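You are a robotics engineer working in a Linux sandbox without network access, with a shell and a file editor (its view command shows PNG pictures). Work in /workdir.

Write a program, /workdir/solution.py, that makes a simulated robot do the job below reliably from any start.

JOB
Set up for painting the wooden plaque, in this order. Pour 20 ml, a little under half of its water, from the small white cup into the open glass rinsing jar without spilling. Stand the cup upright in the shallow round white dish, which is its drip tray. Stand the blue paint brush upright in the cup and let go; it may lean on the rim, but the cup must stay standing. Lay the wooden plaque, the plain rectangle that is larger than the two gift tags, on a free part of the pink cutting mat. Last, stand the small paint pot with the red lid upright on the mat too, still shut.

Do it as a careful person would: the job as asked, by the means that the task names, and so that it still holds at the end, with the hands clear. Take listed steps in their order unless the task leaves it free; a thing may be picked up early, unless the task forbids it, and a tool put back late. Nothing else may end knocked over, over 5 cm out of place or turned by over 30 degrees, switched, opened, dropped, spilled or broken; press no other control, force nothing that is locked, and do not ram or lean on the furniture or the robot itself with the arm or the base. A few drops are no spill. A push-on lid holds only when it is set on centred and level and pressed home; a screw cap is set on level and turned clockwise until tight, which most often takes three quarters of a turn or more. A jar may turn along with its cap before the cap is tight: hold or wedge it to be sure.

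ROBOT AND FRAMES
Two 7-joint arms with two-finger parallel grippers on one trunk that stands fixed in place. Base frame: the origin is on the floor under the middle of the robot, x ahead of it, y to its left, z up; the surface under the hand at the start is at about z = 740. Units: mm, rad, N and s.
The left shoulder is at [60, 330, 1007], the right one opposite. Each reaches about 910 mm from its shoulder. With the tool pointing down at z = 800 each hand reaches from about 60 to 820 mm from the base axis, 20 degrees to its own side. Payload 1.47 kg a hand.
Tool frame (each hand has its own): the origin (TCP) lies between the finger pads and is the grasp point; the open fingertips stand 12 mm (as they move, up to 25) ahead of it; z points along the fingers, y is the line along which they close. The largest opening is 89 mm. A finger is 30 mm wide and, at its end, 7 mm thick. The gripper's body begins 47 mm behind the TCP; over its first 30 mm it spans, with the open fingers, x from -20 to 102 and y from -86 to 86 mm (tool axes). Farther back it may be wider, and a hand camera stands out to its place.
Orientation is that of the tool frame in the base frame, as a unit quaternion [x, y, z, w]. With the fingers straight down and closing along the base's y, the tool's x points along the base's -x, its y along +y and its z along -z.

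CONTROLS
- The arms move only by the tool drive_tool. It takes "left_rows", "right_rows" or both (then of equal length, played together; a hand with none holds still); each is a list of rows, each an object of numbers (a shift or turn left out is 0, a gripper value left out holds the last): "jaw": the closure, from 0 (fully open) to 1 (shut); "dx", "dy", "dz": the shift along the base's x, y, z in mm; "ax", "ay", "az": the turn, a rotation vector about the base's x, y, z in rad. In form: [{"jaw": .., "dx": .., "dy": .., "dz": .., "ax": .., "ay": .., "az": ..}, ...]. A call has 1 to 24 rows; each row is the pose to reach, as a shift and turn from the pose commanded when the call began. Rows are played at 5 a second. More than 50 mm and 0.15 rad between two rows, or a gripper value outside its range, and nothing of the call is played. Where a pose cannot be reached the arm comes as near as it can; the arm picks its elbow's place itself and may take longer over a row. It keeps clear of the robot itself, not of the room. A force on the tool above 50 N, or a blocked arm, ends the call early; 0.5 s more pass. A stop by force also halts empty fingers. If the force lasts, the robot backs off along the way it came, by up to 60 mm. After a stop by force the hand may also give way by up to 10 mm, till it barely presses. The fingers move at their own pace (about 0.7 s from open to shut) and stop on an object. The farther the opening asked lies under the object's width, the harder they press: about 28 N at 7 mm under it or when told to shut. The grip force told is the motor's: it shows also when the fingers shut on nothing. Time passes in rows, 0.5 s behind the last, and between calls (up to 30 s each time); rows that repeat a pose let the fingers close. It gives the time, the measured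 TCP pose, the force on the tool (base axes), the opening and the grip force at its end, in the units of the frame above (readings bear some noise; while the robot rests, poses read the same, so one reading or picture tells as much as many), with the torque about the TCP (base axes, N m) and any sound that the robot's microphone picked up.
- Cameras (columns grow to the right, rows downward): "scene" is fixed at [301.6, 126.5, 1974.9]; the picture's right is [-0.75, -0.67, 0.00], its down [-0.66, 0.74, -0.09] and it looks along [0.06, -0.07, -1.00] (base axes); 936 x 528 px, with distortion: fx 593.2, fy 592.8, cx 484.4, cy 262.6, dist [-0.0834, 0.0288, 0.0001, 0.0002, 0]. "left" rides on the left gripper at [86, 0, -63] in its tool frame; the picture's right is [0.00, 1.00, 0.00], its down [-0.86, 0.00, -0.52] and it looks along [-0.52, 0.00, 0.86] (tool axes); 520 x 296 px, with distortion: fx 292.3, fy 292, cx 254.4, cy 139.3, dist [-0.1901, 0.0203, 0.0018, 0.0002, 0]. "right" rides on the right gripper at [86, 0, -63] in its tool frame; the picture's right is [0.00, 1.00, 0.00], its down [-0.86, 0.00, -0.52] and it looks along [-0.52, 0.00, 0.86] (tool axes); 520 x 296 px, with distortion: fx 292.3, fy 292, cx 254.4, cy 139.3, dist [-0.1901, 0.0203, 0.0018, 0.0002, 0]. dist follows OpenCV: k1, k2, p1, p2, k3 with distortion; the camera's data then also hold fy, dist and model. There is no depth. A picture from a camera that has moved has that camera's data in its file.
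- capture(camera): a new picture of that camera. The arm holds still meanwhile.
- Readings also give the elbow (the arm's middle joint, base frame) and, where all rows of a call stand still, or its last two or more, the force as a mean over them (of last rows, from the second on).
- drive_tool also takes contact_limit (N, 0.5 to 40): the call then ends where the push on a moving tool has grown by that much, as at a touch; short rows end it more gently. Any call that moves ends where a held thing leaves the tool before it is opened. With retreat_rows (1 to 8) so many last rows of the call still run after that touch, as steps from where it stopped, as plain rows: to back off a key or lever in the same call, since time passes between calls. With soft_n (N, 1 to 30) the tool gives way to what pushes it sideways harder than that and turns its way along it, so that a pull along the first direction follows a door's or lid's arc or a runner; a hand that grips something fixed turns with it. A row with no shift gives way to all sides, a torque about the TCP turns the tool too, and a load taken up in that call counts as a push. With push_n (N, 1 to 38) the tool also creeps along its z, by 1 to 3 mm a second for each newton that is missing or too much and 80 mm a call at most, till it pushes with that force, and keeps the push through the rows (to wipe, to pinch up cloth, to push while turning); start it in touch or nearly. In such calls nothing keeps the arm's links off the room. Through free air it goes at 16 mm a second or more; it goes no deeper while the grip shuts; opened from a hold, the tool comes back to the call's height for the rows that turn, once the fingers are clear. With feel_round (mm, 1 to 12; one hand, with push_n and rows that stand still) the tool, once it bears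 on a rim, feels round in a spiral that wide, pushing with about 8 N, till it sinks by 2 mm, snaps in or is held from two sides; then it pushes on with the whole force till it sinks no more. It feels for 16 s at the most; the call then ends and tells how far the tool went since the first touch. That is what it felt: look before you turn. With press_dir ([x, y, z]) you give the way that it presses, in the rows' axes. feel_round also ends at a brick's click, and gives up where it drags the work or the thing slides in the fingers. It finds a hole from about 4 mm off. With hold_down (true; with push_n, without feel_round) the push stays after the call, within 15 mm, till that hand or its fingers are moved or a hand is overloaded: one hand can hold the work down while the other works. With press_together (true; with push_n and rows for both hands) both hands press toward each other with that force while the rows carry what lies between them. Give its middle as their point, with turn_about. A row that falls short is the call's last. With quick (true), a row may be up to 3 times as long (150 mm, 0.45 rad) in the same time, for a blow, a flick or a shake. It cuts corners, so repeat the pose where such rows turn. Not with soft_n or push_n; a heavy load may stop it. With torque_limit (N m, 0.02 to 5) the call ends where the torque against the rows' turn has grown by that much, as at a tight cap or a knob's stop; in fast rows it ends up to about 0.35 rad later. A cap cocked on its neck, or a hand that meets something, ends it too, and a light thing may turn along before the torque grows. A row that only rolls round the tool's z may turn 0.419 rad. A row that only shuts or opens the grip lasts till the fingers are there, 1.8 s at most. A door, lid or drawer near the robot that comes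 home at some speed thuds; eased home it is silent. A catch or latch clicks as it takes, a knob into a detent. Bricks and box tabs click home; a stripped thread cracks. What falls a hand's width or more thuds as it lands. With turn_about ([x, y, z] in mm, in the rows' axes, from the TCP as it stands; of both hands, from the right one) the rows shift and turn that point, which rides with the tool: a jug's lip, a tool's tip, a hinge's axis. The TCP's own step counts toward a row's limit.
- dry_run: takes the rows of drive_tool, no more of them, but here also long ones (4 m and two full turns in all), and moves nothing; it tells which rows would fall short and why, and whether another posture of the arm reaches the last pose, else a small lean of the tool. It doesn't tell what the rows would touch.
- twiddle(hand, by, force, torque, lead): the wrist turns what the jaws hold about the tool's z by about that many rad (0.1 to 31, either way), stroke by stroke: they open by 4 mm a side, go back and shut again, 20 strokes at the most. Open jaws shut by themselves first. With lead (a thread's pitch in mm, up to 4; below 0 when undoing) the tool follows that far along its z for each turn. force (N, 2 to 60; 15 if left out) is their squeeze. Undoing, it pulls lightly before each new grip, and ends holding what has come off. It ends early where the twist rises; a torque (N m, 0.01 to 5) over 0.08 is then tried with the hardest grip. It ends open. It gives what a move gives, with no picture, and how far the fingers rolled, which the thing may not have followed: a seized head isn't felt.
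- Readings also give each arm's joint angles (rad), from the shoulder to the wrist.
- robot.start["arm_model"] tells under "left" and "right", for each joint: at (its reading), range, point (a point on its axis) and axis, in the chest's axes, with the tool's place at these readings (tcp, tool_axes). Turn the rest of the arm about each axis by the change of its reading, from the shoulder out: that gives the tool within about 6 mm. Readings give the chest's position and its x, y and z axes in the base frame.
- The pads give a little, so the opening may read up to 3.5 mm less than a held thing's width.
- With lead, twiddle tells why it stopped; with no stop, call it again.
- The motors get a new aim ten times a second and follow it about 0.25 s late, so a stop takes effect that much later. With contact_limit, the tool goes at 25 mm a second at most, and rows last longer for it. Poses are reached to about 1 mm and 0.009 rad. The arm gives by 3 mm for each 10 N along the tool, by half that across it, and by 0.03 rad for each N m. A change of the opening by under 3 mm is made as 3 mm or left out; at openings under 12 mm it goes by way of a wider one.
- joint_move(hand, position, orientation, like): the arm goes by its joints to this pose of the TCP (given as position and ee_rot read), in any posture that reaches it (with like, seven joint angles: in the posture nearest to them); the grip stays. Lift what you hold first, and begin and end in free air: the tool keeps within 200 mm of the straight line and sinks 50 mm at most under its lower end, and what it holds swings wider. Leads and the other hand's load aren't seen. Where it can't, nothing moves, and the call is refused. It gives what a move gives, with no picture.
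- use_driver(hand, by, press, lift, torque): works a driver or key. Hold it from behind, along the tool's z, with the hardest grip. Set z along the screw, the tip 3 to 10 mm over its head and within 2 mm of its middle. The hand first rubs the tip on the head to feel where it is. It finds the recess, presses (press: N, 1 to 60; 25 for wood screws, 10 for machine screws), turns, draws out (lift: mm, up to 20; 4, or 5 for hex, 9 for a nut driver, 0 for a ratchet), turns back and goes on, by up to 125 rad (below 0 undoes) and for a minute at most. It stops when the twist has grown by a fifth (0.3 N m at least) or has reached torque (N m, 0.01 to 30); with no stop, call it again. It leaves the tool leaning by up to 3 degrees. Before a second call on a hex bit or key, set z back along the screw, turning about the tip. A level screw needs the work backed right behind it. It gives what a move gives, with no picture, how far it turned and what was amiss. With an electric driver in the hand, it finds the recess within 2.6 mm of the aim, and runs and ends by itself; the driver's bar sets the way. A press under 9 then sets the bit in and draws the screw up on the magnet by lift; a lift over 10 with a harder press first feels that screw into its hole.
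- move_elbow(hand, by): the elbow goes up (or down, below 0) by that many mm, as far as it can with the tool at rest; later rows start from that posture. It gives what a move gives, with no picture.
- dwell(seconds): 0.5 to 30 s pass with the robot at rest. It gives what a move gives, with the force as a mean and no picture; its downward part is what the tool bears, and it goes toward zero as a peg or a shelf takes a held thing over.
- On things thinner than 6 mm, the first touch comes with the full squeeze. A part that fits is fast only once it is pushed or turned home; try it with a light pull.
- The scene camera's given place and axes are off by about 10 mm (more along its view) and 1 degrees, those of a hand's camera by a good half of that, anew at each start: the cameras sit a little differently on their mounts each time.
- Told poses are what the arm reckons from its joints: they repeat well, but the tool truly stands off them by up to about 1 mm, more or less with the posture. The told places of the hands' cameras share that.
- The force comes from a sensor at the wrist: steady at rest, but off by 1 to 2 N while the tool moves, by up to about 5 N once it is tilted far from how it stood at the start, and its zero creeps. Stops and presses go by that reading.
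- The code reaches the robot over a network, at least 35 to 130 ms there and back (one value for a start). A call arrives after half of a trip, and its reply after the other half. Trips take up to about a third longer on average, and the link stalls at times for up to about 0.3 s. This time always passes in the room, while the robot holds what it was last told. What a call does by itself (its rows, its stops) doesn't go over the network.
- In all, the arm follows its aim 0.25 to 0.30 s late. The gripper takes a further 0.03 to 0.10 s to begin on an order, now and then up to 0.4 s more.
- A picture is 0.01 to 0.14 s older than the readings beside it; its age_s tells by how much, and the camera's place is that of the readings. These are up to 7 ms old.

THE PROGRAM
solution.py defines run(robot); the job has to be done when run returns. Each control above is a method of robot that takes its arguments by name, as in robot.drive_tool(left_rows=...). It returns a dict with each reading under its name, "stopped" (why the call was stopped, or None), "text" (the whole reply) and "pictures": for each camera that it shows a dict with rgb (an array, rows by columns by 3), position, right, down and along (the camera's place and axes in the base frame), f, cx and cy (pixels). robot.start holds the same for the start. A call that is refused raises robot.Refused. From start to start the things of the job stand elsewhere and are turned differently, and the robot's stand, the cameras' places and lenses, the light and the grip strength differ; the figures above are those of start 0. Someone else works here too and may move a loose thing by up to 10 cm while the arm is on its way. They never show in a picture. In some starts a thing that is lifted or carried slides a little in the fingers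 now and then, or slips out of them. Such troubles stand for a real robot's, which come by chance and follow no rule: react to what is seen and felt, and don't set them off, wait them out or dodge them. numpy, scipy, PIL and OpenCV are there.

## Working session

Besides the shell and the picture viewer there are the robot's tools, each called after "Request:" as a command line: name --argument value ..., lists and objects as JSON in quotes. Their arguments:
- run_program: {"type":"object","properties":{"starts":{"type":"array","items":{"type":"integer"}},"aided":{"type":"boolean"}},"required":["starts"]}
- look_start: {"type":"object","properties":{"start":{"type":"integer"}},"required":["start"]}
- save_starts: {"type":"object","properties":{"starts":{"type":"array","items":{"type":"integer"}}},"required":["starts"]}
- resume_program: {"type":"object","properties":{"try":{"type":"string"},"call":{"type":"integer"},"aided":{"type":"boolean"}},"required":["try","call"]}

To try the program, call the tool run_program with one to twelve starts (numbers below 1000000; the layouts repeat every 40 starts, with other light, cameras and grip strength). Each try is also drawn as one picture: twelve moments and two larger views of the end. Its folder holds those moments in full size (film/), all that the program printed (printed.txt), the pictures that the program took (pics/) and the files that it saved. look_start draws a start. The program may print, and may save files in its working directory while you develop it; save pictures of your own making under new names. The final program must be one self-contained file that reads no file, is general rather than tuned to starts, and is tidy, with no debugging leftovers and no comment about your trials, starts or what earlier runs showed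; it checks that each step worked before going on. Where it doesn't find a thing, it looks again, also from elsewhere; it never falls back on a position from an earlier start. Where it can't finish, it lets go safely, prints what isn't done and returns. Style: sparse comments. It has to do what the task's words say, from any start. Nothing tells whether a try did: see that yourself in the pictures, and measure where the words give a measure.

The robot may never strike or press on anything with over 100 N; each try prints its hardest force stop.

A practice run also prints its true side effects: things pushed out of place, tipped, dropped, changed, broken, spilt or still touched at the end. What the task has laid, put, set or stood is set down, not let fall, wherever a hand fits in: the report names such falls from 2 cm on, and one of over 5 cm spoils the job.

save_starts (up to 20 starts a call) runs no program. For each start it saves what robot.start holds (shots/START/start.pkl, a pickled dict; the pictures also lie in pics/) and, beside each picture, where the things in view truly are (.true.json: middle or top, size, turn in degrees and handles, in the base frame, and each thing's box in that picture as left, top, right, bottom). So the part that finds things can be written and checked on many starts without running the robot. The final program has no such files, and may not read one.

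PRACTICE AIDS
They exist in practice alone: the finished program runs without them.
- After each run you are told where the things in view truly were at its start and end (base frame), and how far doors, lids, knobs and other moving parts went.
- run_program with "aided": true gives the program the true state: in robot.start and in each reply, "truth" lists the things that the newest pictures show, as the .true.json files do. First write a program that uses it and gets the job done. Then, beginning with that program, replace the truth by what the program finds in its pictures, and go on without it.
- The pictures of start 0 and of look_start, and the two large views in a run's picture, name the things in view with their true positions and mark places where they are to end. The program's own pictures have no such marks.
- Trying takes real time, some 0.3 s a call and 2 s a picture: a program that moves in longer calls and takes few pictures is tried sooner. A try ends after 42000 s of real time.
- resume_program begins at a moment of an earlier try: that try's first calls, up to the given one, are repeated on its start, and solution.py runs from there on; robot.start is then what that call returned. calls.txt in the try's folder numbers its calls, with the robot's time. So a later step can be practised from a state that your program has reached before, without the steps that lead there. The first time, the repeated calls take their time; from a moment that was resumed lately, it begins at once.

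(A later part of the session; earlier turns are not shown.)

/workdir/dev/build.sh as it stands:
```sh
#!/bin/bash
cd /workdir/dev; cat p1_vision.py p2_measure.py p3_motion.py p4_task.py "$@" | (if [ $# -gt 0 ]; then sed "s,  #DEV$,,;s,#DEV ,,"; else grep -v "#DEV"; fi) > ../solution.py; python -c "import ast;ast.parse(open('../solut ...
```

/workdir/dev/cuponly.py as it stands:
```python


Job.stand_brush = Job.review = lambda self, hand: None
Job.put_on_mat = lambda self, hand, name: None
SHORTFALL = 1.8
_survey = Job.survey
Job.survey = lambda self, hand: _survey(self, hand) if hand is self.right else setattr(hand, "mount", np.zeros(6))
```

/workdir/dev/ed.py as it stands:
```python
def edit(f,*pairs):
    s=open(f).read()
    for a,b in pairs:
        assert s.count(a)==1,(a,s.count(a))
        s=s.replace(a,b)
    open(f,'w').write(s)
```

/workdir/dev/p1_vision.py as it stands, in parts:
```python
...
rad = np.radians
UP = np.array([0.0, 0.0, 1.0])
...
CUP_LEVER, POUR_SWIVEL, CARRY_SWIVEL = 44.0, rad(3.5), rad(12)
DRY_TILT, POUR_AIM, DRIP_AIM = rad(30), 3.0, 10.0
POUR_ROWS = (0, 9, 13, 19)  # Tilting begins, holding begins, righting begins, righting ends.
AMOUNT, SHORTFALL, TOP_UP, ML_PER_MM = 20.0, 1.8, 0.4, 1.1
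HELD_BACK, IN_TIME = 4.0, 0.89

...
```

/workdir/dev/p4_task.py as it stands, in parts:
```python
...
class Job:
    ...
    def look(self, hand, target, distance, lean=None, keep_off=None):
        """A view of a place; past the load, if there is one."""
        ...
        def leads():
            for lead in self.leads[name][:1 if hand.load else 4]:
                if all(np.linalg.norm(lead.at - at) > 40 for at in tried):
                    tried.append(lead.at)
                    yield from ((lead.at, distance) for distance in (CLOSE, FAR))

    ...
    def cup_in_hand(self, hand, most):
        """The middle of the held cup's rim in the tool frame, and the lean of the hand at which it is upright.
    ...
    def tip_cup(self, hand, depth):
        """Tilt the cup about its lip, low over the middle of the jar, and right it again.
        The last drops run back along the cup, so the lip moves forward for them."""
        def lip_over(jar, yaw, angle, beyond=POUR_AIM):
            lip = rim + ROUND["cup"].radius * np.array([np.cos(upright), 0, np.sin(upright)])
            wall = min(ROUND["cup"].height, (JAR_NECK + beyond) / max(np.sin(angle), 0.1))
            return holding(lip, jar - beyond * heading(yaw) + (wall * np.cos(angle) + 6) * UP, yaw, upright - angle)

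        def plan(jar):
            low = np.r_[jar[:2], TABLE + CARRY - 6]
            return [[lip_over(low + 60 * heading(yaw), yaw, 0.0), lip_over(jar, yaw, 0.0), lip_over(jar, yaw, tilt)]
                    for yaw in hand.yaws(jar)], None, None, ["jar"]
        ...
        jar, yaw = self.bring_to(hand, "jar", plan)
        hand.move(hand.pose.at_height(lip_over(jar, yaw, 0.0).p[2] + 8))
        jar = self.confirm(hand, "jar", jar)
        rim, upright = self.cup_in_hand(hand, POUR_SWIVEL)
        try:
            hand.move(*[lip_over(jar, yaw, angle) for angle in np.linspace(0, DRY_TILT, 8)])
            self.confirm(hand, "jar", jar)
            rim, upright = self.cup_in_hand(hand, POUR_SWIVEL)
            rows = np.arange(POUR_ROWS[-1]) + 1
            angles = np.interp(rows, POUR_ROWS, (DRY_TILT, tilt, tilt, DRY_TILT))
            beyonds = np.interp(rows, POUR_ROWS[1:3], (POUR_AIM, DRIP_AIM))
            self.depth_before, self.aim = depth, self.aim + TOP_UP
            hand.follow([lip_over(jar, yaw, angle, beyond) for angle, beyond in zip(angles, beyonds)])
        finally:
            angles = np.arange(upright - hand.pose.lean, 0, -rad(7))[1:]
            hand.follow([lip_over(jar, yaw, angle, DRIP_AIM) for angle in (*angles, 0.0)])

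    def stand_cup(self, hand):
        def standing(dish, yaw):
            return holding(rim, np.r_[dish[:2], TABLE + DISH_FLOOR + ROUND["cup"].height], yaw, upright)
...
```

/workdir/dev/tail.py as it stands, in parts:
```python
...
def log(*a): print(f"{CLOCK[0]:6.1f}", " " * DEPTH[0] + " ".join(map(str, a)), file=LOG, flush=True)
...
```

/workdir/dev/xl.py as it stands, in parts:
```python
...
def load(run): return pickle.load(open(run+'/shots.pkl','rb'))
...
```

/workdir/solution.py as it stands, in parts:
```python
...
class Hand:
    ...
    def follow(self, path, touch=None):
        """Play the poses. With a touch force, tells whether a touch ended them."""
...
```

View /tmp/m.png

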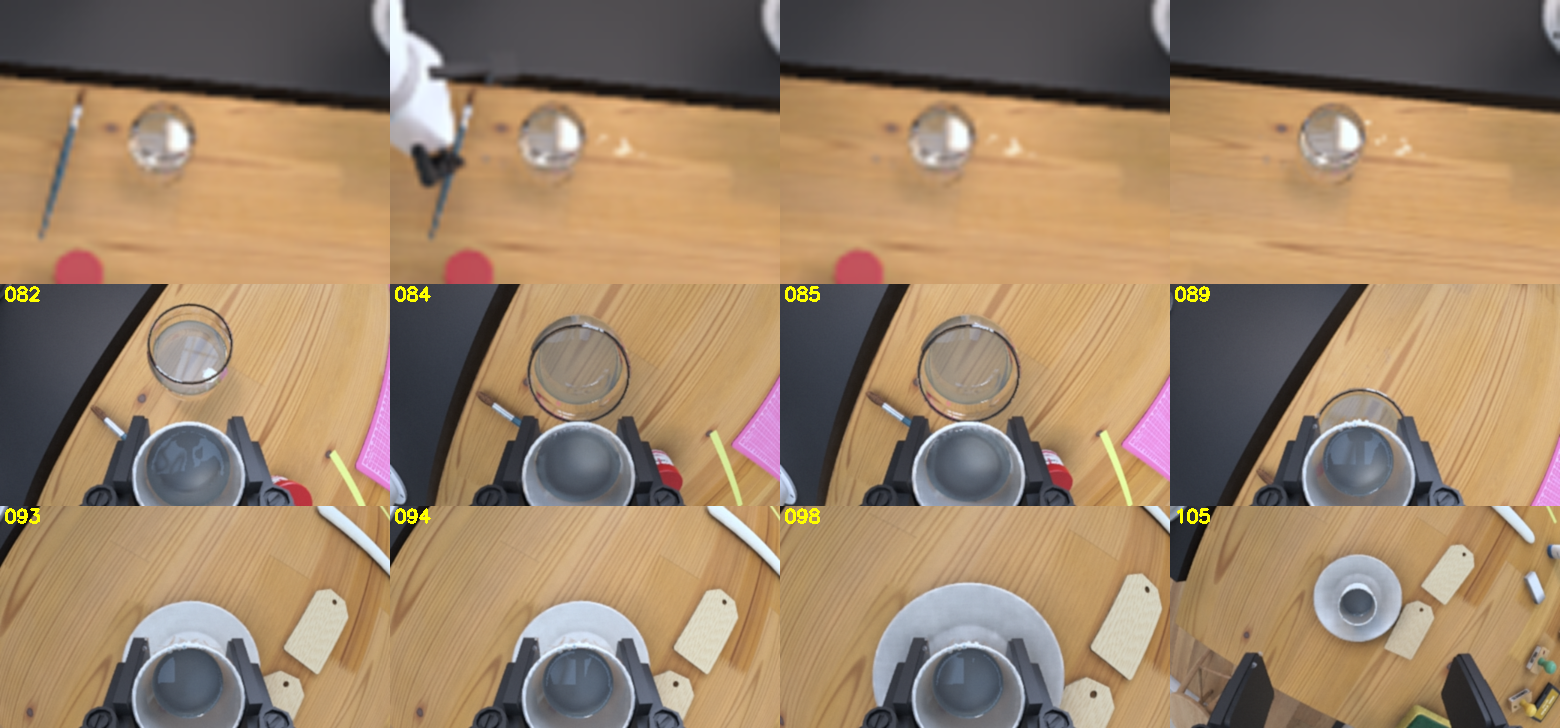

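```bash
cd /workdir/dev && mkdir -p v33 && cp p*.py ../solution.py v33/ && python - <<'E'
from ed import edit
edit('p4_task.py',
('''        """Tilt the cup about its lip, low over the middle of the jar, and right it again.
        The last drops run back along the cup, so the lip moves forward for them."""
''','''        """Tilt the cup about its lip, low over the middle of the jar, and right it again. Its seat in the fingers is
        checked before the last few degrees. The last drops run back along the cup, so the lip moves forward."""
'''),
('''            rows = np.arange(POUR_ROWS[-1]) + 1
            angles = np.interp(rows, POUR_ROWS, (DRY_TILT, tilt, tilt, DRY_TILT))
            beyonds = np.interp(rows, POUR_ROWS[1:3], (POUR_AIM, DRIP_AIM))
            self.depth_before, self.aim = depth, self.aim + TOP_UP
            hand.follow([lip_over(jar, yaw, angle, beyond) for angle, beyond in zip(angles, beyonds)])
''','''            self.depth_before, self.aim = depth, self.aim + TOP_UP
            hand.follow([lip_over(jar, yaw, angle) for angle in np.linspace(DRY_TILT, tilt - LAST_TILT, 9)[1:]])
            rim, upright = self.cup_in_hand(hand, POUR_SWIVEL)
            rows = np.arange(POUR_ROWS[-1]) + 1
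            angles = np.interp(rows, POUR_ROWS, (tilt - LAST_TILT, tilt, tilt, DRY_TILT))
            beyonds = np.interp(rows, POUR_ROWS[:3:2], (POUR_AIM, DRIP_AIM))
            hand.follow([lip_over(jar, yaw, angle, beyond) for angle, beyond in zip(angles, beyonds)])
'''))
edit('p1_vision.py',
('DRY_TILT, POUR_AIM, DRIP_AIM = rad(30), 3.0, 10.0','DRY_TILT, LAST_TILT, POUR_AIM, DRIP_AIM = rad(30), rad(6), 3.0, 10.0'),
('POUR_ROWS = (0, 9, 13, 19)','POUR_ROWS = (0, 2, 5, 11)'),
('HELD_BACK, IN_TIME = 4.0, 0.89','HELD_BACK, IN_TIME = 4.0, 0.91'))
E
cat > hold.py <<'E'


# dev: a picture of the jar's surroundings afterwards
_pas = Job.pour_and_stand
def pas(self, hand):
    _pas(self, hand)
    at = self.leads["jar"][0].at - 85 * UP
    self.look(hand, at, 230, rad(28)); log("AFTER")
Job.pour_and_stand = pas
E
cat build.sh; ./build.sh cuponly.py tail.py hold.py
```

```text
#!/bin/bash
cd /workdir/dev; cat p1_vision.py p2_measure.py p3_motion.py p4_task.py "$@" | (if [ $# -gt 0 ]; then sed "s,  #DEV$,,;s,#DEV ,,"; else grep -v "#DEV"; fi) > ../solution.py; python -c "import ast;ast.parse(open('../solution.py').read())"; python -m pyflakes ../solution.py 2>/dev/null | head
```

Request:
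run_program --starts '[21,22,1,4,9,55]' --aided true

```text
start 21: the program ran to its end; ended at 199 s after 170 calls; force stops 0; side effects: none; picture: runs/034_start21/film.png
truly, at the start (base frame, mm): cup of clean water middle [315.0, -34.0, 770.0], turned -135.0 degrees; rinsing jar middle [401.0, -42.0, 782.0], turned 4.0 degrees; bead dish middle [394.0, -232.0, 752.0], turned 8.0 degrees; paint brush middle [278.0, 46.0, 745.0], turned 160.0 degrees; water cup top [315.0, -34.0, 744.0], turned -135.0 degrees; wooden plaque middle [262.0, 322.0, 743.0], turned 109.0 degrees; pink cutting mat top [650.0, 350.0, 742.0], turned -90.0 degrees; paint pot middle [410.0, 50.0, 760.0], turned -90.0 degrees; paint pot lid middle [410.0, 50.0, 776.0], turned -90.0 degrees; paper strip middle [550.0, 86.0, 740.0], its own corners [[452.0, 122.0, 740.0], [645.0, 40.0, 740.0], [649.0, 49.0, 740.0], [456.0, 131.0, 740.0]], 100% lying open; wooden gift tag middle [515.0, -150.0, 741.0], turned -96.0 degrees; paper folding stick middle [535.0, -25.0, 743.0], turned -4.0 degrees; glue stick cap middle [655.0, -15.0, 816.0], turned -90.0 degrees; wooden gift tag middle [510.0, -245.0, 741.0], turned -85.0 degrees; perforated card middle [643.0, 346.0, 744.0], its own corners [[572.0, 449.0, 742.0], [564.0, 249.0, 742.0], [714.0, 243.0, 742.0], [722.0, 443.0, 742.0]], 100% lying open; glue stick middle [655.0, -15.0, 778.0], turned -90.0 degrees
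truly, at the end (base frame, mm): cup of clean water middle [394.0, -232.0, 778.0], turned -63.0 degrees; rinsing jar middle [401.0, -42.0, 782.0], turned 4.0 degrees; bead dish middle [394.0, -232.0, 752.0], turned 8.0 degrees; paint brush middle [278.0, 46.0, 745.0], turned 160.0 degrees; water cup top [394.0, -232.0, 752.0], turned -63.0 degrees; wooden plaque middle [262.0, 322.0, 743.0], turned 109.0 degrees; pink cutting mat top [650.0, 350.0, 742.0], turned -90.0 degrees; paint pot middle [410.0, 50.0, 760.0], turned -90.0 degrees
Setback: the cup shifted in the fingers
Done; about 20.8 ml poured.

start 22: the program ran to its end; ended at 107 s after 87 calls; force stops 0; side effects: none; picture: runs/034_start22/film.png
truly, at the start (base frame, mm): cup of clean water middle [210.0, -472.0, 770.0], turned -91.0 degrees; rinsing jar middle [259.0, 26.0, 782.0], turned -1.0 degrees; bead dish middle [424.0, -343.0, 752.0], turned 92.0 degrees; paint brush middle [278.0, -80.0, 745.0], turned 170.0 degrees; water cup top [210.0, -472.0, 744.0], turned -91.0 degrees; wooden plaque middle [343.0, 373.0, 743.0], turned 64.0 degrees; pink cutting mat top [650.0, 250.0, 742.0], turned -90.0 degrees; paint pot middle [410.0, -50.0, 760.0], turned -90.0 degrees; paint pot lid middle [410.0, -50.0, 776.0], turned -90.0 degrees; paper strip middle [550.0, -14.0, 740.0], its own corners [[452.0, 22.0, 740.0], [645.0, -60.0, 740.0], [649.0, -51.0, 740.0], [456.0, 31.0, 740.0]], 100% lying open; paper folding stick middle [535.0, -125.0, 743.0], turned -4.0 degrees; glue stick cap middle [655.0, -115.0, 816.0], turned -90.0 degrees
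truly, at the end (base frame, mm): cup of clean water middle [424.0, -345.0, 778.0], turned -37.0 degrees; rinsing jar middle [259.0, 26.0, 782.0], turned -1.0 degrees; bead dish middle [424.0, -343.0, 752.0], turned 92.0 degrees; paint brush middle [278.0, -80.0, 745.0], turned 170.0 degrees; water cup top [424.0, -345.0, 752.0], turned -37.0 degrees; wooden plaque middle [343.0, 373.0, 743.0], turned 64.0 degrees; pink cutting mat top [650.0, 250.0, 742.0], turned -90.0 degrees; paint pot middle [410.0, -50.0, 760.0], turned -90.0 degrees; perforated card middle [545.0, 685.0, 742.0], its own corners [[467.0, 782.0, 740.0], [474.0, 582.0, 740.0], [624.0, 588.0, 740.0], [617.0, 787.0, 740.0]], 100% lying open; wooden gift tag middle [510.0, -345.0, 741.0], turned -85.0 degrees
Done; about 21.4 ml poured.

start 1: the program ran to its end; ended at 108 s after 90 calls; force stops 0; side effects: none; picture: runs/034_start1/film.png
truly, at the start (base frame, mm): cup of clean water middle [392.0, -383.0, 770.0], turned -157.0 degrees; rinsing jar middle [266.0, -26.0, 782.0], turned 114.0 degrees; bead dish middle [457.0, -273.0, 752.0], turned -91.0 degrees; paint brush middle [396.0, 71.0, 745.0], turned 5.0 degrees; water cup top [392.0, -383.0, 744.0], turned -157.0 degrees; wooden plaque middle [468.0, 259.0, 743.0], turned 154.0 degrees; pink cutting mat top [700.0, 300.0, 742.0], turned -90.0 degrees; paint pot middle [460.0, 0.0, 760.0], turned -90.0 degrees; paint pot lid middle [460.0, 0.0, 776.0], turned -90.0 degrees; wooden gift tag middle [565.0, -200.0, 741.0], turned -96.0 degrees; paper strip middle [600.0, 36.0, 740.0], its own corners [[502.0, 72.0, 740.0], [695.0, -10.0, 740.0], [699.0, -1.0, 740.0], [506.0, 81.0, 740.0]], 100% lying open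; wooden gift tag middle [560.0, -295.0, 741.0], turned -85.0 degrees; paper folding stick middle [585.0, -75.0, 743.0], turned -4.0 degrees; glue stick cap middle [705.0, -65.0, 816.0], turned -90.0 degrees; glue stick middle [705.0, -65.0, 778.0], turned -90.0 degrees; eraser middle [700.0, -140.0, 745.0], turned -22.0 degrees
truly, at the end (base frame, mm): cup of clean water middle [457.0, -273.0, 778.0], turned -139.0 degrees; rinsing jar middle [266.0, -26.0, 782.0], turned 114.0 degrees; bead dish middle [457.0, -273.0, 752.0], turned -91.0 degrees; paint brush middle [396.0, 71.0, 745.0], turned 5.0 degrees; water cup top [457.0, -273.0, 752.0], turned -139.0 degrees; wooden plaque middle [468.0, 259.0, 743.0], turned 154.0 degrees; pink cutting mat top [700.0, 300.0, 742.0], turned -90.0 degrees; paint pot middle [460.0, 0.0, 760.0], turned -90.0 degrees
Done; about 19.5 ml poured.

start 4: the program ran to its end; ended at 107 s after 88 calls; force stops 0; side effects: none; picture: runs/034_start4/film.png
truly, at the start (base frame, mm): cup of clean water middle [275.0, -166.0, 770.0], turned -89.0 degrees; rinsing jar middle [371.0, 79.0, 782.0], turned 19.0 degrees; bead dish middle [398.0, -403.0, 752.0], turned 97.0 degrees; paint brush middle [320.0, -15.0, 745.0], turned 166.0 degrees; water cup top [275.0, -166.0, 744.0], turned -89.0 degrees; wooden plaque middle [416.0, 222.0, 743.0], turned 13.0 degrees; pink cutting mat top [700.0, 300.0, 742.0], turned -90.0 degrees; paint pot middle [460.0, 0.0, 760.0], turned -90.0 degrees; paint pot lid middle [460.0, 0.0, 776.0], turned -90.0 degrees; wooden gift tag middle [565.0, -200.0, 741.0], turned -96.0 degrees; paper folding stick middle [585.0, -75.0, 743.0], turned -4.0 degrees; wooden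 gift tag middle [560.0, -295.0, 741.0], turned -85.0 degrees
truly, at the end (base frame, mm): cup of clean water middle [397.0, -401.0, 778.0], turned -116.0 degrees; rinsing jar middle [371.0, 79.0, 782.0], turned 19.0 degrees; bead dish middle [398.0, -403.0, 752.0], turned 97.0 degrees; paint brush middle [320.0, -15.0, 745.0], turned 166.0 degrees; water cup top [397.0, -401.0, 752.0], turned -116.0 degrees; wooden plaque middle [416.0, 222.0, 743.0], turned 13.0 degrees; pink cutting mat top [700.0, 300.0, 742.0], turned -90.0 degrees; paint pot middle [460.0, 0.0, 760.0], turned -90.0 degrees
Done; about 18.9 ml poured.

start 9: the program ran to its end; ended at 103 s after 87 calls; force stops 0; side effects: none; picture: runs/034_start9/film.png
truly, at the start (base frame, mm): cup of clean water middle [449.0, -352.0, 770.0], turned 177.0 degrees; rinsing jar middle [289.0, 124.0, 782.0], turned 7.0 degrees; bead dish middle [470.0, -200.0, 752.0], turned -90.0 degrees; paint brush middle [339.0, -71.0, 745.0], turned -141.0 degrees; water cup top [449.0, -352.0, 744.0], turned 177.0 degrees; wooden plaque middle [446.0, 158.0, 743.0], turned -99.0 degrees; pink cutting mat top [700.0, 300.0, 742.0], turned -90.0 degrees; paint pot middle [460.0, 0.0, 760.0], turned -90.0 degrees; paint pot lid middle [460.0, 0.0, 776.0], turned -90.0 degrees
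truly, at the end (base frame, mm): cup of clean water middle [470.0, -200.0, 778.0], turned 178.0 degrees; rinsing jar middle [289.0, 124.0, 782.0], turned 7.0 degrees; bead dish middle [470.0, -200.0, 752.0], turned -90.0 degrees; paint brush middle [339.0, -71.0, 745.0], turned -141.0 degrees; water cup top [470.0, -200.0, 752.0], turned 178.0 degrees; wooden plaque middle [446.0, 158.0, 743.0], turned -99.0 degrees; pink cutting mat top [700.0, 300.0, 742.0], turned -90.0 degrees; paint pot middle [460.0, 0.0, 760.0], turned -90.0 degrees
Done; about 19.8 ml poured.

start 55: the program ran to its end; ended at 109 s after 87 calls; force stops 0; side effects: none; picture: runs/034_start55/film.png
truly, at the start (base frame, mm): cup of clean water middle [198.0, -16.0, 770.0], turned 96.0 degrees; rinsing jar middle [226.0, -213.0, 782.0], turned -140.0 degrees; bead dish middle [386.0, -203.0, 752.0], turned 33.0 degrees; paint brush middle [267.0, 90.0, 745.0], turned -151.0 degrees; water cup top [198.0, -16.0, 744.0], turned 96.0 degrees; wooden plaque middle [386.0, 378.0, 743.0], turned -176.0 degrees; pink cutting mat top [650.0, 350.0, 742.0], turned -90.0 degrees; paint pot middle [410.0, 50.0, 760.0], turned -90.0 degrees; glue stick cap middle [655.0, -15.0, 816.0], turned -90.0 degrees; paint pot lid middle [410.0, 50.0, 776.0], turned -90.0 degrees; paper folding stick middle [535.0, -25.0, 743.0], turned -4.0 degrees; wooden gift tag middle [515.0, -150.0, 741.0], turned -96.0 degrees; glue stick middle [655.0, -15.0, 778.0], turned -90.0 degrees; eraser middle [650.0, -90.0, 745.0], turned -22.0 degrees; wooden gift tag middle [510.0, -245.0, 741.0], turned -85.0 degrees; paper strip middle [550.0, 86.0, 740.0], its own corners [[452.0, 122.0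, 740.0], [645.0, 40.0, 740.0], [649.0, 49.0, 740.0], [456.0, 131.0, 740.0]], 100% lying open
truly, at the end (base frame, mm): cup of clean water middle [386.0, -204.0, 778.0], turned 96.0 degrees; rinsing jar middle [226.0, -213.0, 782.0], turned -140.0 degrees; bead dish middle [386.0, -203.0, 752.0], turned 33.0 degrees; paint brush middle [267.0, 90.0, 745.0], turned -151.0 degrees; water cup top [386.0, -204.0, 752.0], turned 96.0 degrees; wooden plaque middle [386.0, 378.0, 743.0], turned -176.0 degrees; pink cutting mat top [650.0, 350.0, 742.0], turned -90.0 degrees; paint pot middle [410.0, 50.0, 760.0], turned -90.0 degrees
Done; about 19.9 ml poured.
```

```bash
cd /workdir/runs && for d in 034*; do echo "== $d"; grep -h "cup_in_hand\|tilt_to\|read_level =\|tip_cup\|cup of clean.*rel" $d/log.txt | cut -c1-150 | awk '/> tip_cup/{f=1} f{print; n++} n>15{exit}' | tail -9; done; cd ../dev; cat > pourpics.py <<'E'
import sys,glob,pickle,numpy as np,cv2
ims=[]
for d in sorted(sum((glob.glob('/workdir/runs/'+p) for p in sys.argv[1:]),[])):
    S=pickle.load(open(d+'/shots.pkl','rb'))
    for s in S:
        if ('pose' in s and s['pose'][2]<-0.02 and s['w']<50) or s['tag']=='look/pas':
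            im=s['pic']['rgb'][:,60:460,::-1].copy(); cv2.putText(im,d.split('/')[-1].replace('start',''),(2,12),0,.45,(0,255,255),1); ims.append(im)
c=4
while len(ims)%c: ims.append(ims[0]*0)
cv2.imwrite('/tmp/m.png',np.vstack([np.hstack(ims[i:i+c]) for i in range(0,len(ims),c)]))
E
python pourpics.py '034*'
```

```text
== 034_start1
  71.7    pic 18 right cup of clean water@[281. -52. 866.] tilt30 yaw-143.0 rel[-3.  -0.   9.5]
  71.7   cup_in_hand( R 0.06) = [[ 17.5   1.1 -13.8] 0.70]
  74.2    pic 20 right cup of clean water@[283. -55. 854.] tilt62 yaw-145.0 rel[-2.  -0.3  9.6]
  74.2   cup_in_hand( R 0.06) = [[ 17.9   1.2 -13.2] 0.71]
  78.8    pic 21 right cup of clean water@[270. -34. 860.] tilt0 yaw-139.0 rel[-2.2 -0.4 10.3]
  78.8   cup_in_hand( R 0.21) = [[ 17.8   1.3 -13.2] 0.71]
  83.7    pic 22 right cup of clean water@[ 456. -274.  827.] tilt0 yaw-139.0 rel[-2.5 -0.3 10.1]
  83.7   cup_in_hand( R 0.21) = [[ 17.9   1.1 -13.2] 0.72]
  88.7    pic 24 right cup of clean water@[ 457. -273.  778.] tilt0 yaw-139.0 rel[-2.7 -0.  10.2]
== 034_start21
  80.3    pic 17 right cup of clean water@[401. -72. 867.] tilt28 yaw-60.0 rel[-5.5 -0.1  7.8]
  80.3   cup_in_hand( R 0.06) = [[ 15.1   0.8 -15.5] 0.68]
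  83.0    pic 19 right cup of clean water@[400. -74. 854.] tilt60 yaw-44.0 rel[-4.4  0.   8.2]
  83.0   cup_in_hand( R 0.06) = [[ 15.3   0.9 -15.4] 0.68]
  87.8    pic 20 right cup of clean water@[401. -53. 858.] tilt4 yaw-64.0 rel[-6.7 -0.2  8.9]
  87.8   cup_in_hand( R 0.21) = [[ 11.9   0.8 -14.9] 0.62]
  91.6    pic 21 right cup of clean water@[ 392. -233.  826.] tilt3 yaw-64.0 rel[-8.9 -0.5 10. ]
  91.6   cup_in_hand( R 0.21) = [[  8.9   0.8 -15.3] 0.59]
  97.0    pic 23 right cup of clean water@[ 394. -232.  778.] tilt1 yaw-64.0 rel[-8.9 -0.4 10.2]
== 034_start22
  68.1    pic 17 right cup of clean water@[273.   0. 866.] tilt31 yaw-34.0 rel[-2.6 -0.7  9.6]
  68.1   cup_in_hand( R 0.06) = [[ 16.6   1.  -14.5] 0.69]
  70.6    pic 19 right cup of clean water@[276.  -2. 855.] tilt62 yaw-18.0 rel[-2.7  0.2  8.3]
  70.6   cup_in_hand( R 0.06) = [[ 16.6   1.1 -14.5] 0.69]
  75.2    pic 20 right cup of clean water@[263.  16. 860.] tilt1 yaw-37.0 rel[-3.4 -0.3  9.2]
  75.2   cup_in_hand( R 0.21) = [[ 16.5   1.1 -14.5] 0.69]
  80.8    pic 21 right cup of clean water@[ 422. -343.  827.] tilt1 yaw-37.0 rel[-3.3  0.6  8.5]
  80.8   cup_in_hand( R 0.21) = [[ 16.6   1.  -14.5] 0.69]
  85.8    pic 23 right cup of clean water@[ 423. -344.  778.] tilt1 yaw-37.0 rel[-3.2  0.3  9.5]
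== 034_start4
  68.0    pic 17 right cup of clean water@[371.  49. 867.] tilt30 yaw-123.0 rel[-2.2 -0.3  9.7]
  68.0   cup_in_hand( R 0.06) = [[ 17.6   1.1 -13.7] 0.70]
  70.7    pic 19 right cup of clean water@[370.  45. 854.] tilt62 yaw-140.0 rel[-2.6 -0.1  9.9]
  70.7   cup_in_hand( R 0.06) = [[ 17.8   1.1 -13.7] 0.70]
  75.2    pic 20 right cup of clean water@[371.  69. 858.] tilt2 yaw-117.0 rel[-3.6  0.1 12.3]
  75.2   cup_in_hand( R 0.21) = [[ 15.7   1.1 -11.2] 0.70]
  82.3    pic 21 right cup of clean water@[ 396. -402.  828.] tilt2 yaw-117.0 rel[-3.7 -0.3 12.3]
  82.3   cup_in_hand( R 0.21) = [[ 15.9   1.1 -11.3] 0.70]
  87.2    pic 23 right cup of clean water@[ 397. -402.  779.] tilt2 yaw-117.0 rel[-3.6 -0.1 11.7]
== 034_start55
  73.8    pic 17 right cup of clean water@[ 247. -235.  867.] tilt30 yaw92.0 rel[-2.7  0.4  8.4]
  73.8   cup_in_hand( R 0.06) = [[ 17.2   2.1 -14.2] 0.70]
  76.3    pic 19 right cup of clean water@[ 250. -238.  854.] tilt62 yaw76.0 rel[-3.6 -0.2  8.7]
  76.3   cup_in_hand( R 0.06) = [[ 17.3   2.  -14.4] 0.70]
  81.3    pic 20 right cup of clean water@[ 233. -221.  860.] tilt0 yaw97.0 rel[-2.7 -0.2  9. ]
  81.3   cup_in_hand( R 0.21) = [[ 17.3   1.9 -14.4] 0.70]
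  84.6    pic 21 right cup of clean water@[ 386. -204.  826.] tilt0 yaw96.0 rel[-3.2 -0.   9. ]
  84.6   cup_in_hand( R 0.21) = [[ 17.3   2.  -14.3] 0.70]
  89.7    pic 23 right cup of clean water@[ 386. -204.  778.] tilt0 yaw96.0 rel[-3.3  0.1  8.3]
== 034_start9
  66.3    pic 17 right cup of clean water@[296.  95. 867.] tilt30 yaw-180.0 rel[-3.3 -0.5  9.4]
  66.3   cup_in_hand( R 0.06) = [[ 17.    1.5 -13.8] 0.70]
  68.7    pic 19 right cup of clean water@[298.  92. 854.] tilt62 yaw-173.0 rel[-3.3  0.2  9.7]
  68.7   cup_in_hand( R 0.06) = [[ 17.1   1.6 -13.6] 0.70]
  73.3    pic 20 right cup of clean water@[291. 114. 860.] tilt0 yaw177.0 rel[-3.8 -0.6  8.9]
  73.3   cup_in_hand( R 0.21) = [[ 17.1   1.6 -13.7] 0.70]
  78.6    pic 21 right cup of clean water@[ 468. -201.  827.] tilt0 yaw178.0 rel[-3.5 -0.6  9.4]
  78.6   cup_in_hand( R 0.21) = [[ 17.2   1.6 -13.7] 0.70]
  83.5    pic 23 right cup of clean water@[ 470. -200.  778.] tilt0 yaw178.0 rel[-3.7 -0.2  8.9]
```

View /tmp/m.png

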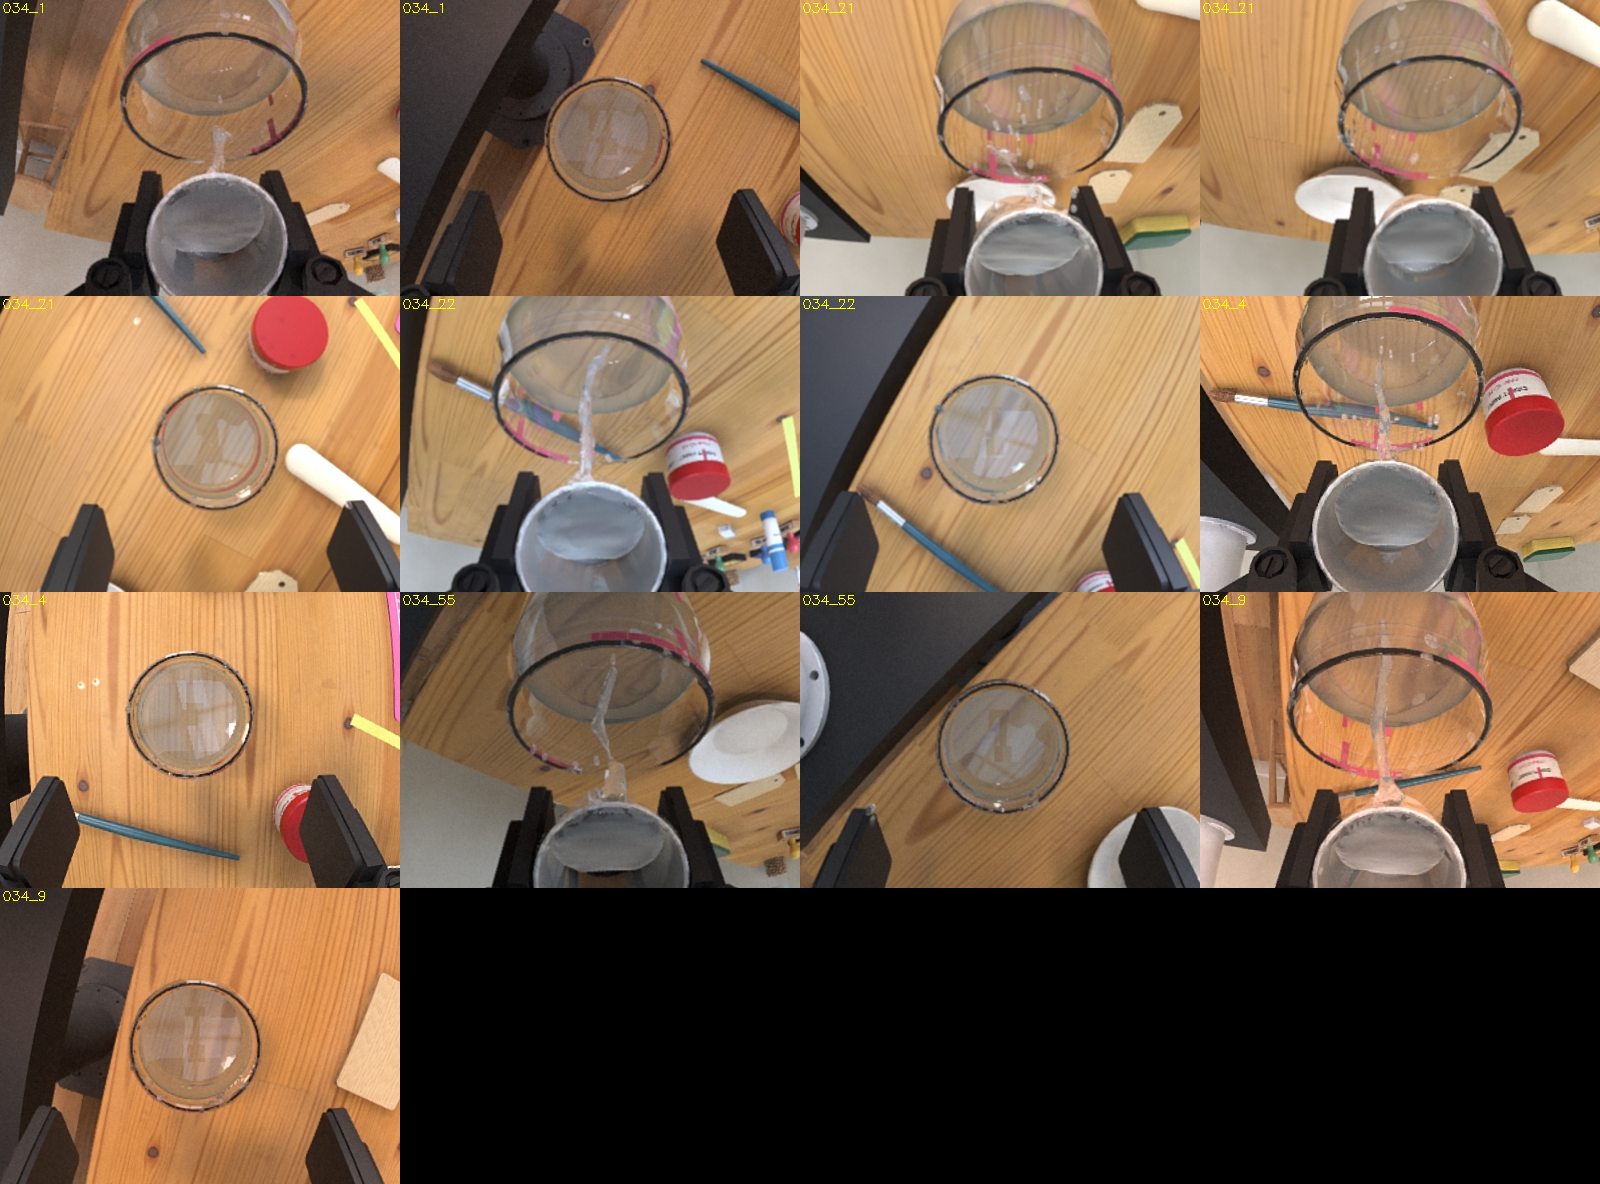

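```bash
cd /workdir/dev && python - <<'E'
from ed import edit
edit('p4_task.py',
('''            hand.follow([lip_over(jar, yaw, angle) for angle in np.linspace(DRY_TILT, tilt - LAST_TILT, 9)[1:]])
            rim, upright = self.cup_in_hand(hand, POUR_SWIVEL)
            rows = np.arange(POUR_ROWS[-1]) + 1
            angles = np.interp(rows, POUR_ROWS, (tilt - LAST_TILT, tilt, tilt, DRY_TILT))
            beyonds = np.interp(rows, POUR_ROWS[:3:2], (POUR_AIM, DRIP_AIM))
            hand.follow([lip_over(jar, yaw, angle, beyond) for angle, beyond in zip(angles, beyonds)])
''','''            tilting = [lip_over(jar, yaw, angle) for angle in np.linspace(DRY_TILT, tilt - LAST_TILT, 9)[1:]]
            hand.follow([*tilting, lip_over(jar, yaw, tilt - LAST_TILT, DRIP_AIM)])
            rim, upright = self.cup_in_hand(hand, POUR_SWIVEL)
            angles = np.interp(np.arange(POUR_ROWS[-1]) + 1, POUR_ROWS, (tilt - LAST_TILT, tilt, tilt, DRY_TILT))
            hand.follow([lip_over(jar, yaw, angle, DRIP_AIM) for angle in angles])
'''))
edit('p1_vision.py',('HELD_BACK, IN_TIME = 4.0, 0.91','HELD_BACK, IN_TIME = 4.0, 0.92'))
E
./build.sh cuponly.py tail.py hold.py
```

```text
(no output)
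```

Request:
run_program --starts '[61,62,41,44,64,42]' --aided true

```text
start 61: the program ran to its end; ended at 199 s after 157 calls; force stops 0; side effects: none; picture: runs/035_start61/film.png
truly, at the start (base frame, mm): cup of clean water middle [315.0, -34.0, 770.0], turned -135.0 degrees; rinsing jar middle [401.0, -42.0, 782.0], turned 4.0 degrees; bead dish middle [394.0, -232.0, 752.0], turned 8.0 degrees; paint brush middle [278.0, 46.0, 745.0], turned 160.0 degrees; water cup top [315.0, -34.0, 744.0], turned -135.0 degrees; wooden plaque middle [262.0, 322.0, 743.0], turned 109.0 degrees; pink cutting mat top [650.0, 350.0, 742.0], turned -90.0 degrees; paint pot middle [410.0, 50.0, 760.0], turned -90.0 degrees; paint pot lid middle [410.0, 50.0, 776.0], turned -90.0 degrees; paper strip middle [550.0, 86.0, 740.0], its own corners [[452.0, 122.0, 740.0], [645.0, 40.0, 740.0], [649.0, 49.0, 740.0], [456.0, 131.0, 740.0]], 100% lying open; wooden gift tag middle [515.0, -150.0, 741.0], turned -96.0 degrees; paper folding stick middle [535.0, -25.0, 743.0], turned -4.0 degrees; glue stick cap middle [655.0, -15.0, 816.0], turned -90.0 degrees; wooden gift tag middle [510.0, -245.0, 741.0], turned -85.0 degrees; perforated card middle [643.0, 346.0, 744.0], its own corners [[572.0, 449.0, 742.0], [564.0, 250.0, 742.0], [714.0, 244.0, 742.0], [722.0, 443.0, 742.0]], 100% lying open; cutting mat middle [650.0, 350.0, 741.0], turned -90.0 degrees
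truly, at the end (base frame, mm): cup of clean water middle [393.0, -232.0, 778.0], turned -64.0 degrees; rinsing jar middle [401.0, -42.0, 782.0], turned 4.0 degrees; bead dish middle [394.0, -232.0, 752.0], turned 8.0 degrees; paint brush middle [278.0, 46.0, 745.0], turned 160.0 degrees; water cup top [393.0, -232.0, 752.0], turned -64.0 degrees; wooden plaque middle [262.0, 322.0, 743.0], turned 109.0 degrees; pink cutting mat top [650.0, 350.0, 742.0], turned -90.0 degrees; paint pot middle [410.0, 50.0, 760.0], turned -90.0 degrees
Setback: the cup shifted in the fingers
Setback: the hand met something on its way to the cup
Done; about 19.1 ml poured.

start 62: the program ran to its end; ended at 109 s after 87 calls; force stops 0; side effects: none; picture: runs/035_start62/film.png
truly, at the start (base frame, mm): cup of clean water middle [210.0, -472.0, 770.0], turned -91.0 degrees; rinsing jar middle [259.0, 26.0, 782.0], turned -1.0 degrees; bead dish middle [424.0, -343.0, 752.0], turned 92.0 degrees; paint brush middle [278.0, -80.0, 745.0], turned 170.0 degrees; water cup top [210.0, -472.0, 744.0], turned -91.0 degrees; wooden plaque middle [343.0, 373.0, 743.0], turned 64.0 degrees; pink cutting mat top [650.0, 250.0, 742.0], turned -90.0 degrees; paint pot middle [410.0, -50.0, 760.0], turned -90.0 degrees; paint pot lid middle [410.0, -50.0, 776.0], turned -90.0 degrees; paper strip middle [550.0, -14.0, 740.0], its own corners [[452.0, 22.0, 740.0], [645.0, -60.0, 740.0], [649.0, -51.0, 740.0], [456.0, 31.0, 740.0]], 100% lying open; wooden gift tag middle [515.0, -250.0, 741.0], turned -96.0 degrees; wooden gift tag middle [510.0, -345.0, 741.0], turned -85.0 degrees; paper folding stick middle [535.0, -125.0, 743.0], turned -4.0 degrees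; glue stick cap middle [655.0, -115.0, 816.0], turned -90.0 degrees; glue stick middle [655.0, -115.0, 778.0], turned -90.0 degrees; perforated card middle [643.0, 246.0, 744.0], its own corners [[572.0, 349.0, 742.0], [564.0, 149.0, 742.0], [714.0, 143.0, 742.0], [722.0, 343.0, 742.0]], 100% lying open
truly, at the end (base frame, mm): cup of clean water middle [425.0, -345.0, 778.0], turned -41.0 degrees; rinsing jar middle [259.0, 26.0, 782.0], turned -1.0 degrees; bead dish middle [424.0, -343.0, 752.0], turned 92.0 degrees; paint brush middle [278.0, -80.0, 745.0], turned 170.0 degrees; water cup top [425.0, -345.0, 752.0], turned -41.0 degrees; wooden plaque middle [343.0, 373.0, 743.0], turned 64.0 degrees; pink cutting mat top [650.0, 250.0, 742.0], turned -90.0 degrees; paint pot middle [410.0, -50.0, 760.0], turned -90.0 degrees; perforated card middle [545.0, 685.0, 742.0], its own corners [[467.0, 782.0, 740.0], [474.0, 582.0, 740.0], [624.0, 588.0, 740.0], [617.0, 787.0, 740.0]], 100% lying open; wooden gift tag middle [510.0, -345.0, 741.0], turned -85.0 degrees
Done; about 20.5 ml poured.

start 41: the program ran to its end; ended at 107 s after 87 calls; force stops 0; side effects: none; picture: runs/035_start41/film.png
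truly, at the start (base frame, mm): cup of clean water middle [392.0, -383.0, 770.0], turned -157.0 degrees; rinsing jar middle [266.0, -26.0, 782.0], turned 114.0 degrees; bead dish middle [457.0, -273.0, 752.0], turned -91.0 degrees; paint brush middle [396.0, 71.0, 745.0], turned 5.0 degrees; water cup top [392.0, -383.0, 744.0], turned -157.0 degrees; wooden plaque middle [468.0, 259.0, 743.0], turned 154.0 degrees; pink cutting mat top [700.0, 300.0, 742.0], turned -90.0 degrees; paint pot middle [460.0, 0.0, 760.0], turned -90.0 degrees; paint pot lid middle [460.0, 0.0, 776.0], turned -90.0 degrees; paper strip middle [600.0, 36.0, 740.0], its own corners [[502.0, 72.0, 740.0], [695.0, -10.0, 740.0], [699.0, -1.0, 740.0], [506.0, 81.0, 740.0]], 100% lying open; paper folding stick middle [585.0, -75.0, 743.0], turned -4.0 degrees; glue stick cap middle [705.0, -65.0, 816.0], turned -90.0 degrees
truly, at the end (base frame, mm): cup of clean water middle [457.0, -274.0, 778.0], turned -141.0 degrees; rinsing jar middle [266.0, -26.0, 782.0], turned 114.0 degrees; bead dish middle [457.0, -273.0, 752.0], turned -91.0 degrees; paint brush middle [396.0, 71.0, 745.0], turned 5.0 degrees; water cup top [457.0, -274.0, 752.0], turned -141.0 degrees; wooden plaque middle [468.0, 259.0, 743.0], turned 154.0 degrees; pink cutting mat top [700.0, 300.0, 742.0], turned -90.0 degrees; paint pot middle [460.0, 0.0, 760.0], turned -90.0 degrees
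Done; about 19.7 ml poured.

start 44: the program ran to its end; ended at 115 s after 91 calls; force stops 0; side effects: none; picture: runs/035_start44/film.png
truly, at the start (base frame, mm): cup of clean water middle [275.0, -166.0, 770.0], turned -89.0 degrees; rinsing jar middle [371.0, 79.0, 782.0], turned 19.0 degrees; bead dish middle [398.0, -403.0, 752.0], turned 97.0 degrees; paint brush middle [320.0, -15.0, 745.0], turned 166.0 degrees; water cup top [275.0, -166.0, 744.0], turned -89.0 degrees; wooden plaque middle [416.0, 222.0, 743.0], turned 13.0 degrees; pink cutting mat top [700.0, 300.0, 742.0], turned -90.0 degrees; paint pot middle [460.0, 0.0, 760.0], turned -90.0 degrees; paint pot lid middle [460.0, 0.0, 776.0], turned -90.0 degrees; paper strip middle [600.0, 36.0, 740.0], its own corners [[502.0, 72.0, 740.0], [695.0, -10.0, 740.0], [699.0, -1.0, 740.0], [506.0, 81.0, 740.0]], 100% lying open; wooden gift tag middle [565.0, -200.0, 741.0], turned -96.0 degrees
truly, at the end (base frame, mm): cup of clean water middle [400.0, -403.0, 778.0], turned -119.0 degrees; rinsing jar middle [371.0, 79.0, 782.0], turned 19.0 degrees; bead dish middle [398.0, -403.0, 752.0], turned 97.0 degrees; paint brush middle [320.0, -15.0, 745.0], turned 166.0 degrees; water cup top [400.0, -403.0, 752.0], turned -119.0 degrees; wooden plaque middle [416.0, 222.0, 743.0], turned 13.0 degrees; pink cutting mat top [700.0, 300.0, 742.0], turned -90.0 degrees; paint pot middle [460.0, 0.0, 760.0], turned -90.0 degrees
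Done; about 19.0 ml poured.

start 64: the program ran to its end; ended at 114 s after 87 calls; force stops 0; side effects: none; picture: runs/035_start64/film.png
truly, at the start (base frame, mm): cup of clean water middle [289.0, -304.0, 770.0], turned -38.0 degrees; rinsing jar middle [324.0, -35.0, 782.0], turned 126.0 degrees; bead dish middle [405.0, -340.0, 752.0], turned 122.0 degrees; paint brush middle [394.0, 151.0, 745.0], turned 19.0 degrees; water cup top [289.0, -304.0, 744.0], turned -38.0 degrees; wooden plaque middle [377.0, 406.0, 743.0], turned 89.0 degrees; pink cutting mat top [700.0, 350.0, 742.0], turned -90.0 degrees; paint pot middle [460.0, 50.0, 760.0], turned -90.0 degrees; paint pot lid middle [460.0, 50.0, 776.0], turned -90.0 degrees; wooden gift tag middle [560.0, -245.0, 741.0], turned -85.0 degrees; wooden gift tag middle [565.0, -150.0, 741.0], turned -96.0 degrees; paper strip middle [600.0, 86.0, 740.0], its own corners [[502.0, 122.0, 740.0], [695.0, 40.0, 740.0], [699.0, 49.0, 740.0], [506.0, 131.0, 740.0]], 100% lying open; paper folding stick middle [585.0, -25.0, 743.0], turned -4.0 degrees; glue stick cap middle [705.0, -15.0, 816.0], turned -90.0 degrees
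truly, at the end (base frame, mm): cup of clean water middle [405.0, -339.0, 778.0], turned -61.0 degrees; rinsing jar middle [324.0, -35.0, 782.0], turned 126.0 degrees; bead dish middle [405.0, -340.0, 752.0], turned 122.0 degrees; paint brush middle [394.0, 151.0, 745.0], turned 19.0 degrees; water cup top [405.0, -339.0, 752.0], turned -61.0 degrees; wooden plaque middle [377.0, 406.0, 743.0], turned 89.0 degrees; pink cutting mat top [700.0, 350.0, 742.0], turned -90.0 degrees; paint pot middle [460.0, 50.0, 760.0], turned -90.0 degrees
Done; about 20.0 ml poured.

start 42: the program ran to its end; ended at 104 s after 87 calls; force stops 0; side effects: none; picture: runs/035_start42/film.png
truly, at the start (base frame, mm): cup of clean water middle [372.0, -347.0, 770.0], turned 160.0 degrees; rinsing jar middle [247.0, -26.0, 782.0], turned -59.0 degrees; bead dish middle [332.0, -225.0, 752.0], turned 136.0 degrees; paint brush middle [218.0, 167.0, 745.0], turned 84.0 degrees; water cup top [372.0, -347.0, 744.0], turned 160.0 degrees; wooden plaque middle [320.0, 115.0, 743.0], turned -120.0 degrees; pink cutting mat top [650.0, 350.0, 742.0], turned -90.0 degrees; paint pot middle [410.0, 50.0, 760.0], turned -90.0 degrees; paint pot lid middle [410.0, 50.0, 776.0], turned -90.0 degrees; wooden gift tag middle [515.0, -150.0, 741.0], turned -96.0 degrees; wooden gift tag middle [510.0, -245.0, 741.0], turned -85.0 degrees; paper strip middle [550.0, 86.0, 740.0], its own corners [[452.0, 122.0, 740.0], [645.0, 40.0, 740.0], [649.0, 49.0, 740.0], [456.0, 131.0, 740.0]], 100% lying open; glue stick cap middle [655.0, -15.0, 816.0], turned -90.0 degrees
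truly, at the end (base frame, mm): cup of clean water middle [331.0, -225.0, 778.0], turned 173.0 degrees; rinsing jar middle [247.0, -26.0, 782.0], turned -59.0 degrees; bead dish middle [332.0, -225.0, 752.0], turned 136.0 degrees; paint brush middle [218.0, 167.0, 745.0], turned 84.0 degrees; water cup top [331.0, -225.0, 752.0], turned 173.0 degrees; wooden plaque middle [320.0, 115.0, 743.0], turned -120.0 degrees; pink cutting mat top [650.0, 350.0, 742.0], turned -90.0 degrees; paint pot middle [410.0, 50.0, 760.0], turned -90.0 degrees
Done; about 18.8 ml poured.
```

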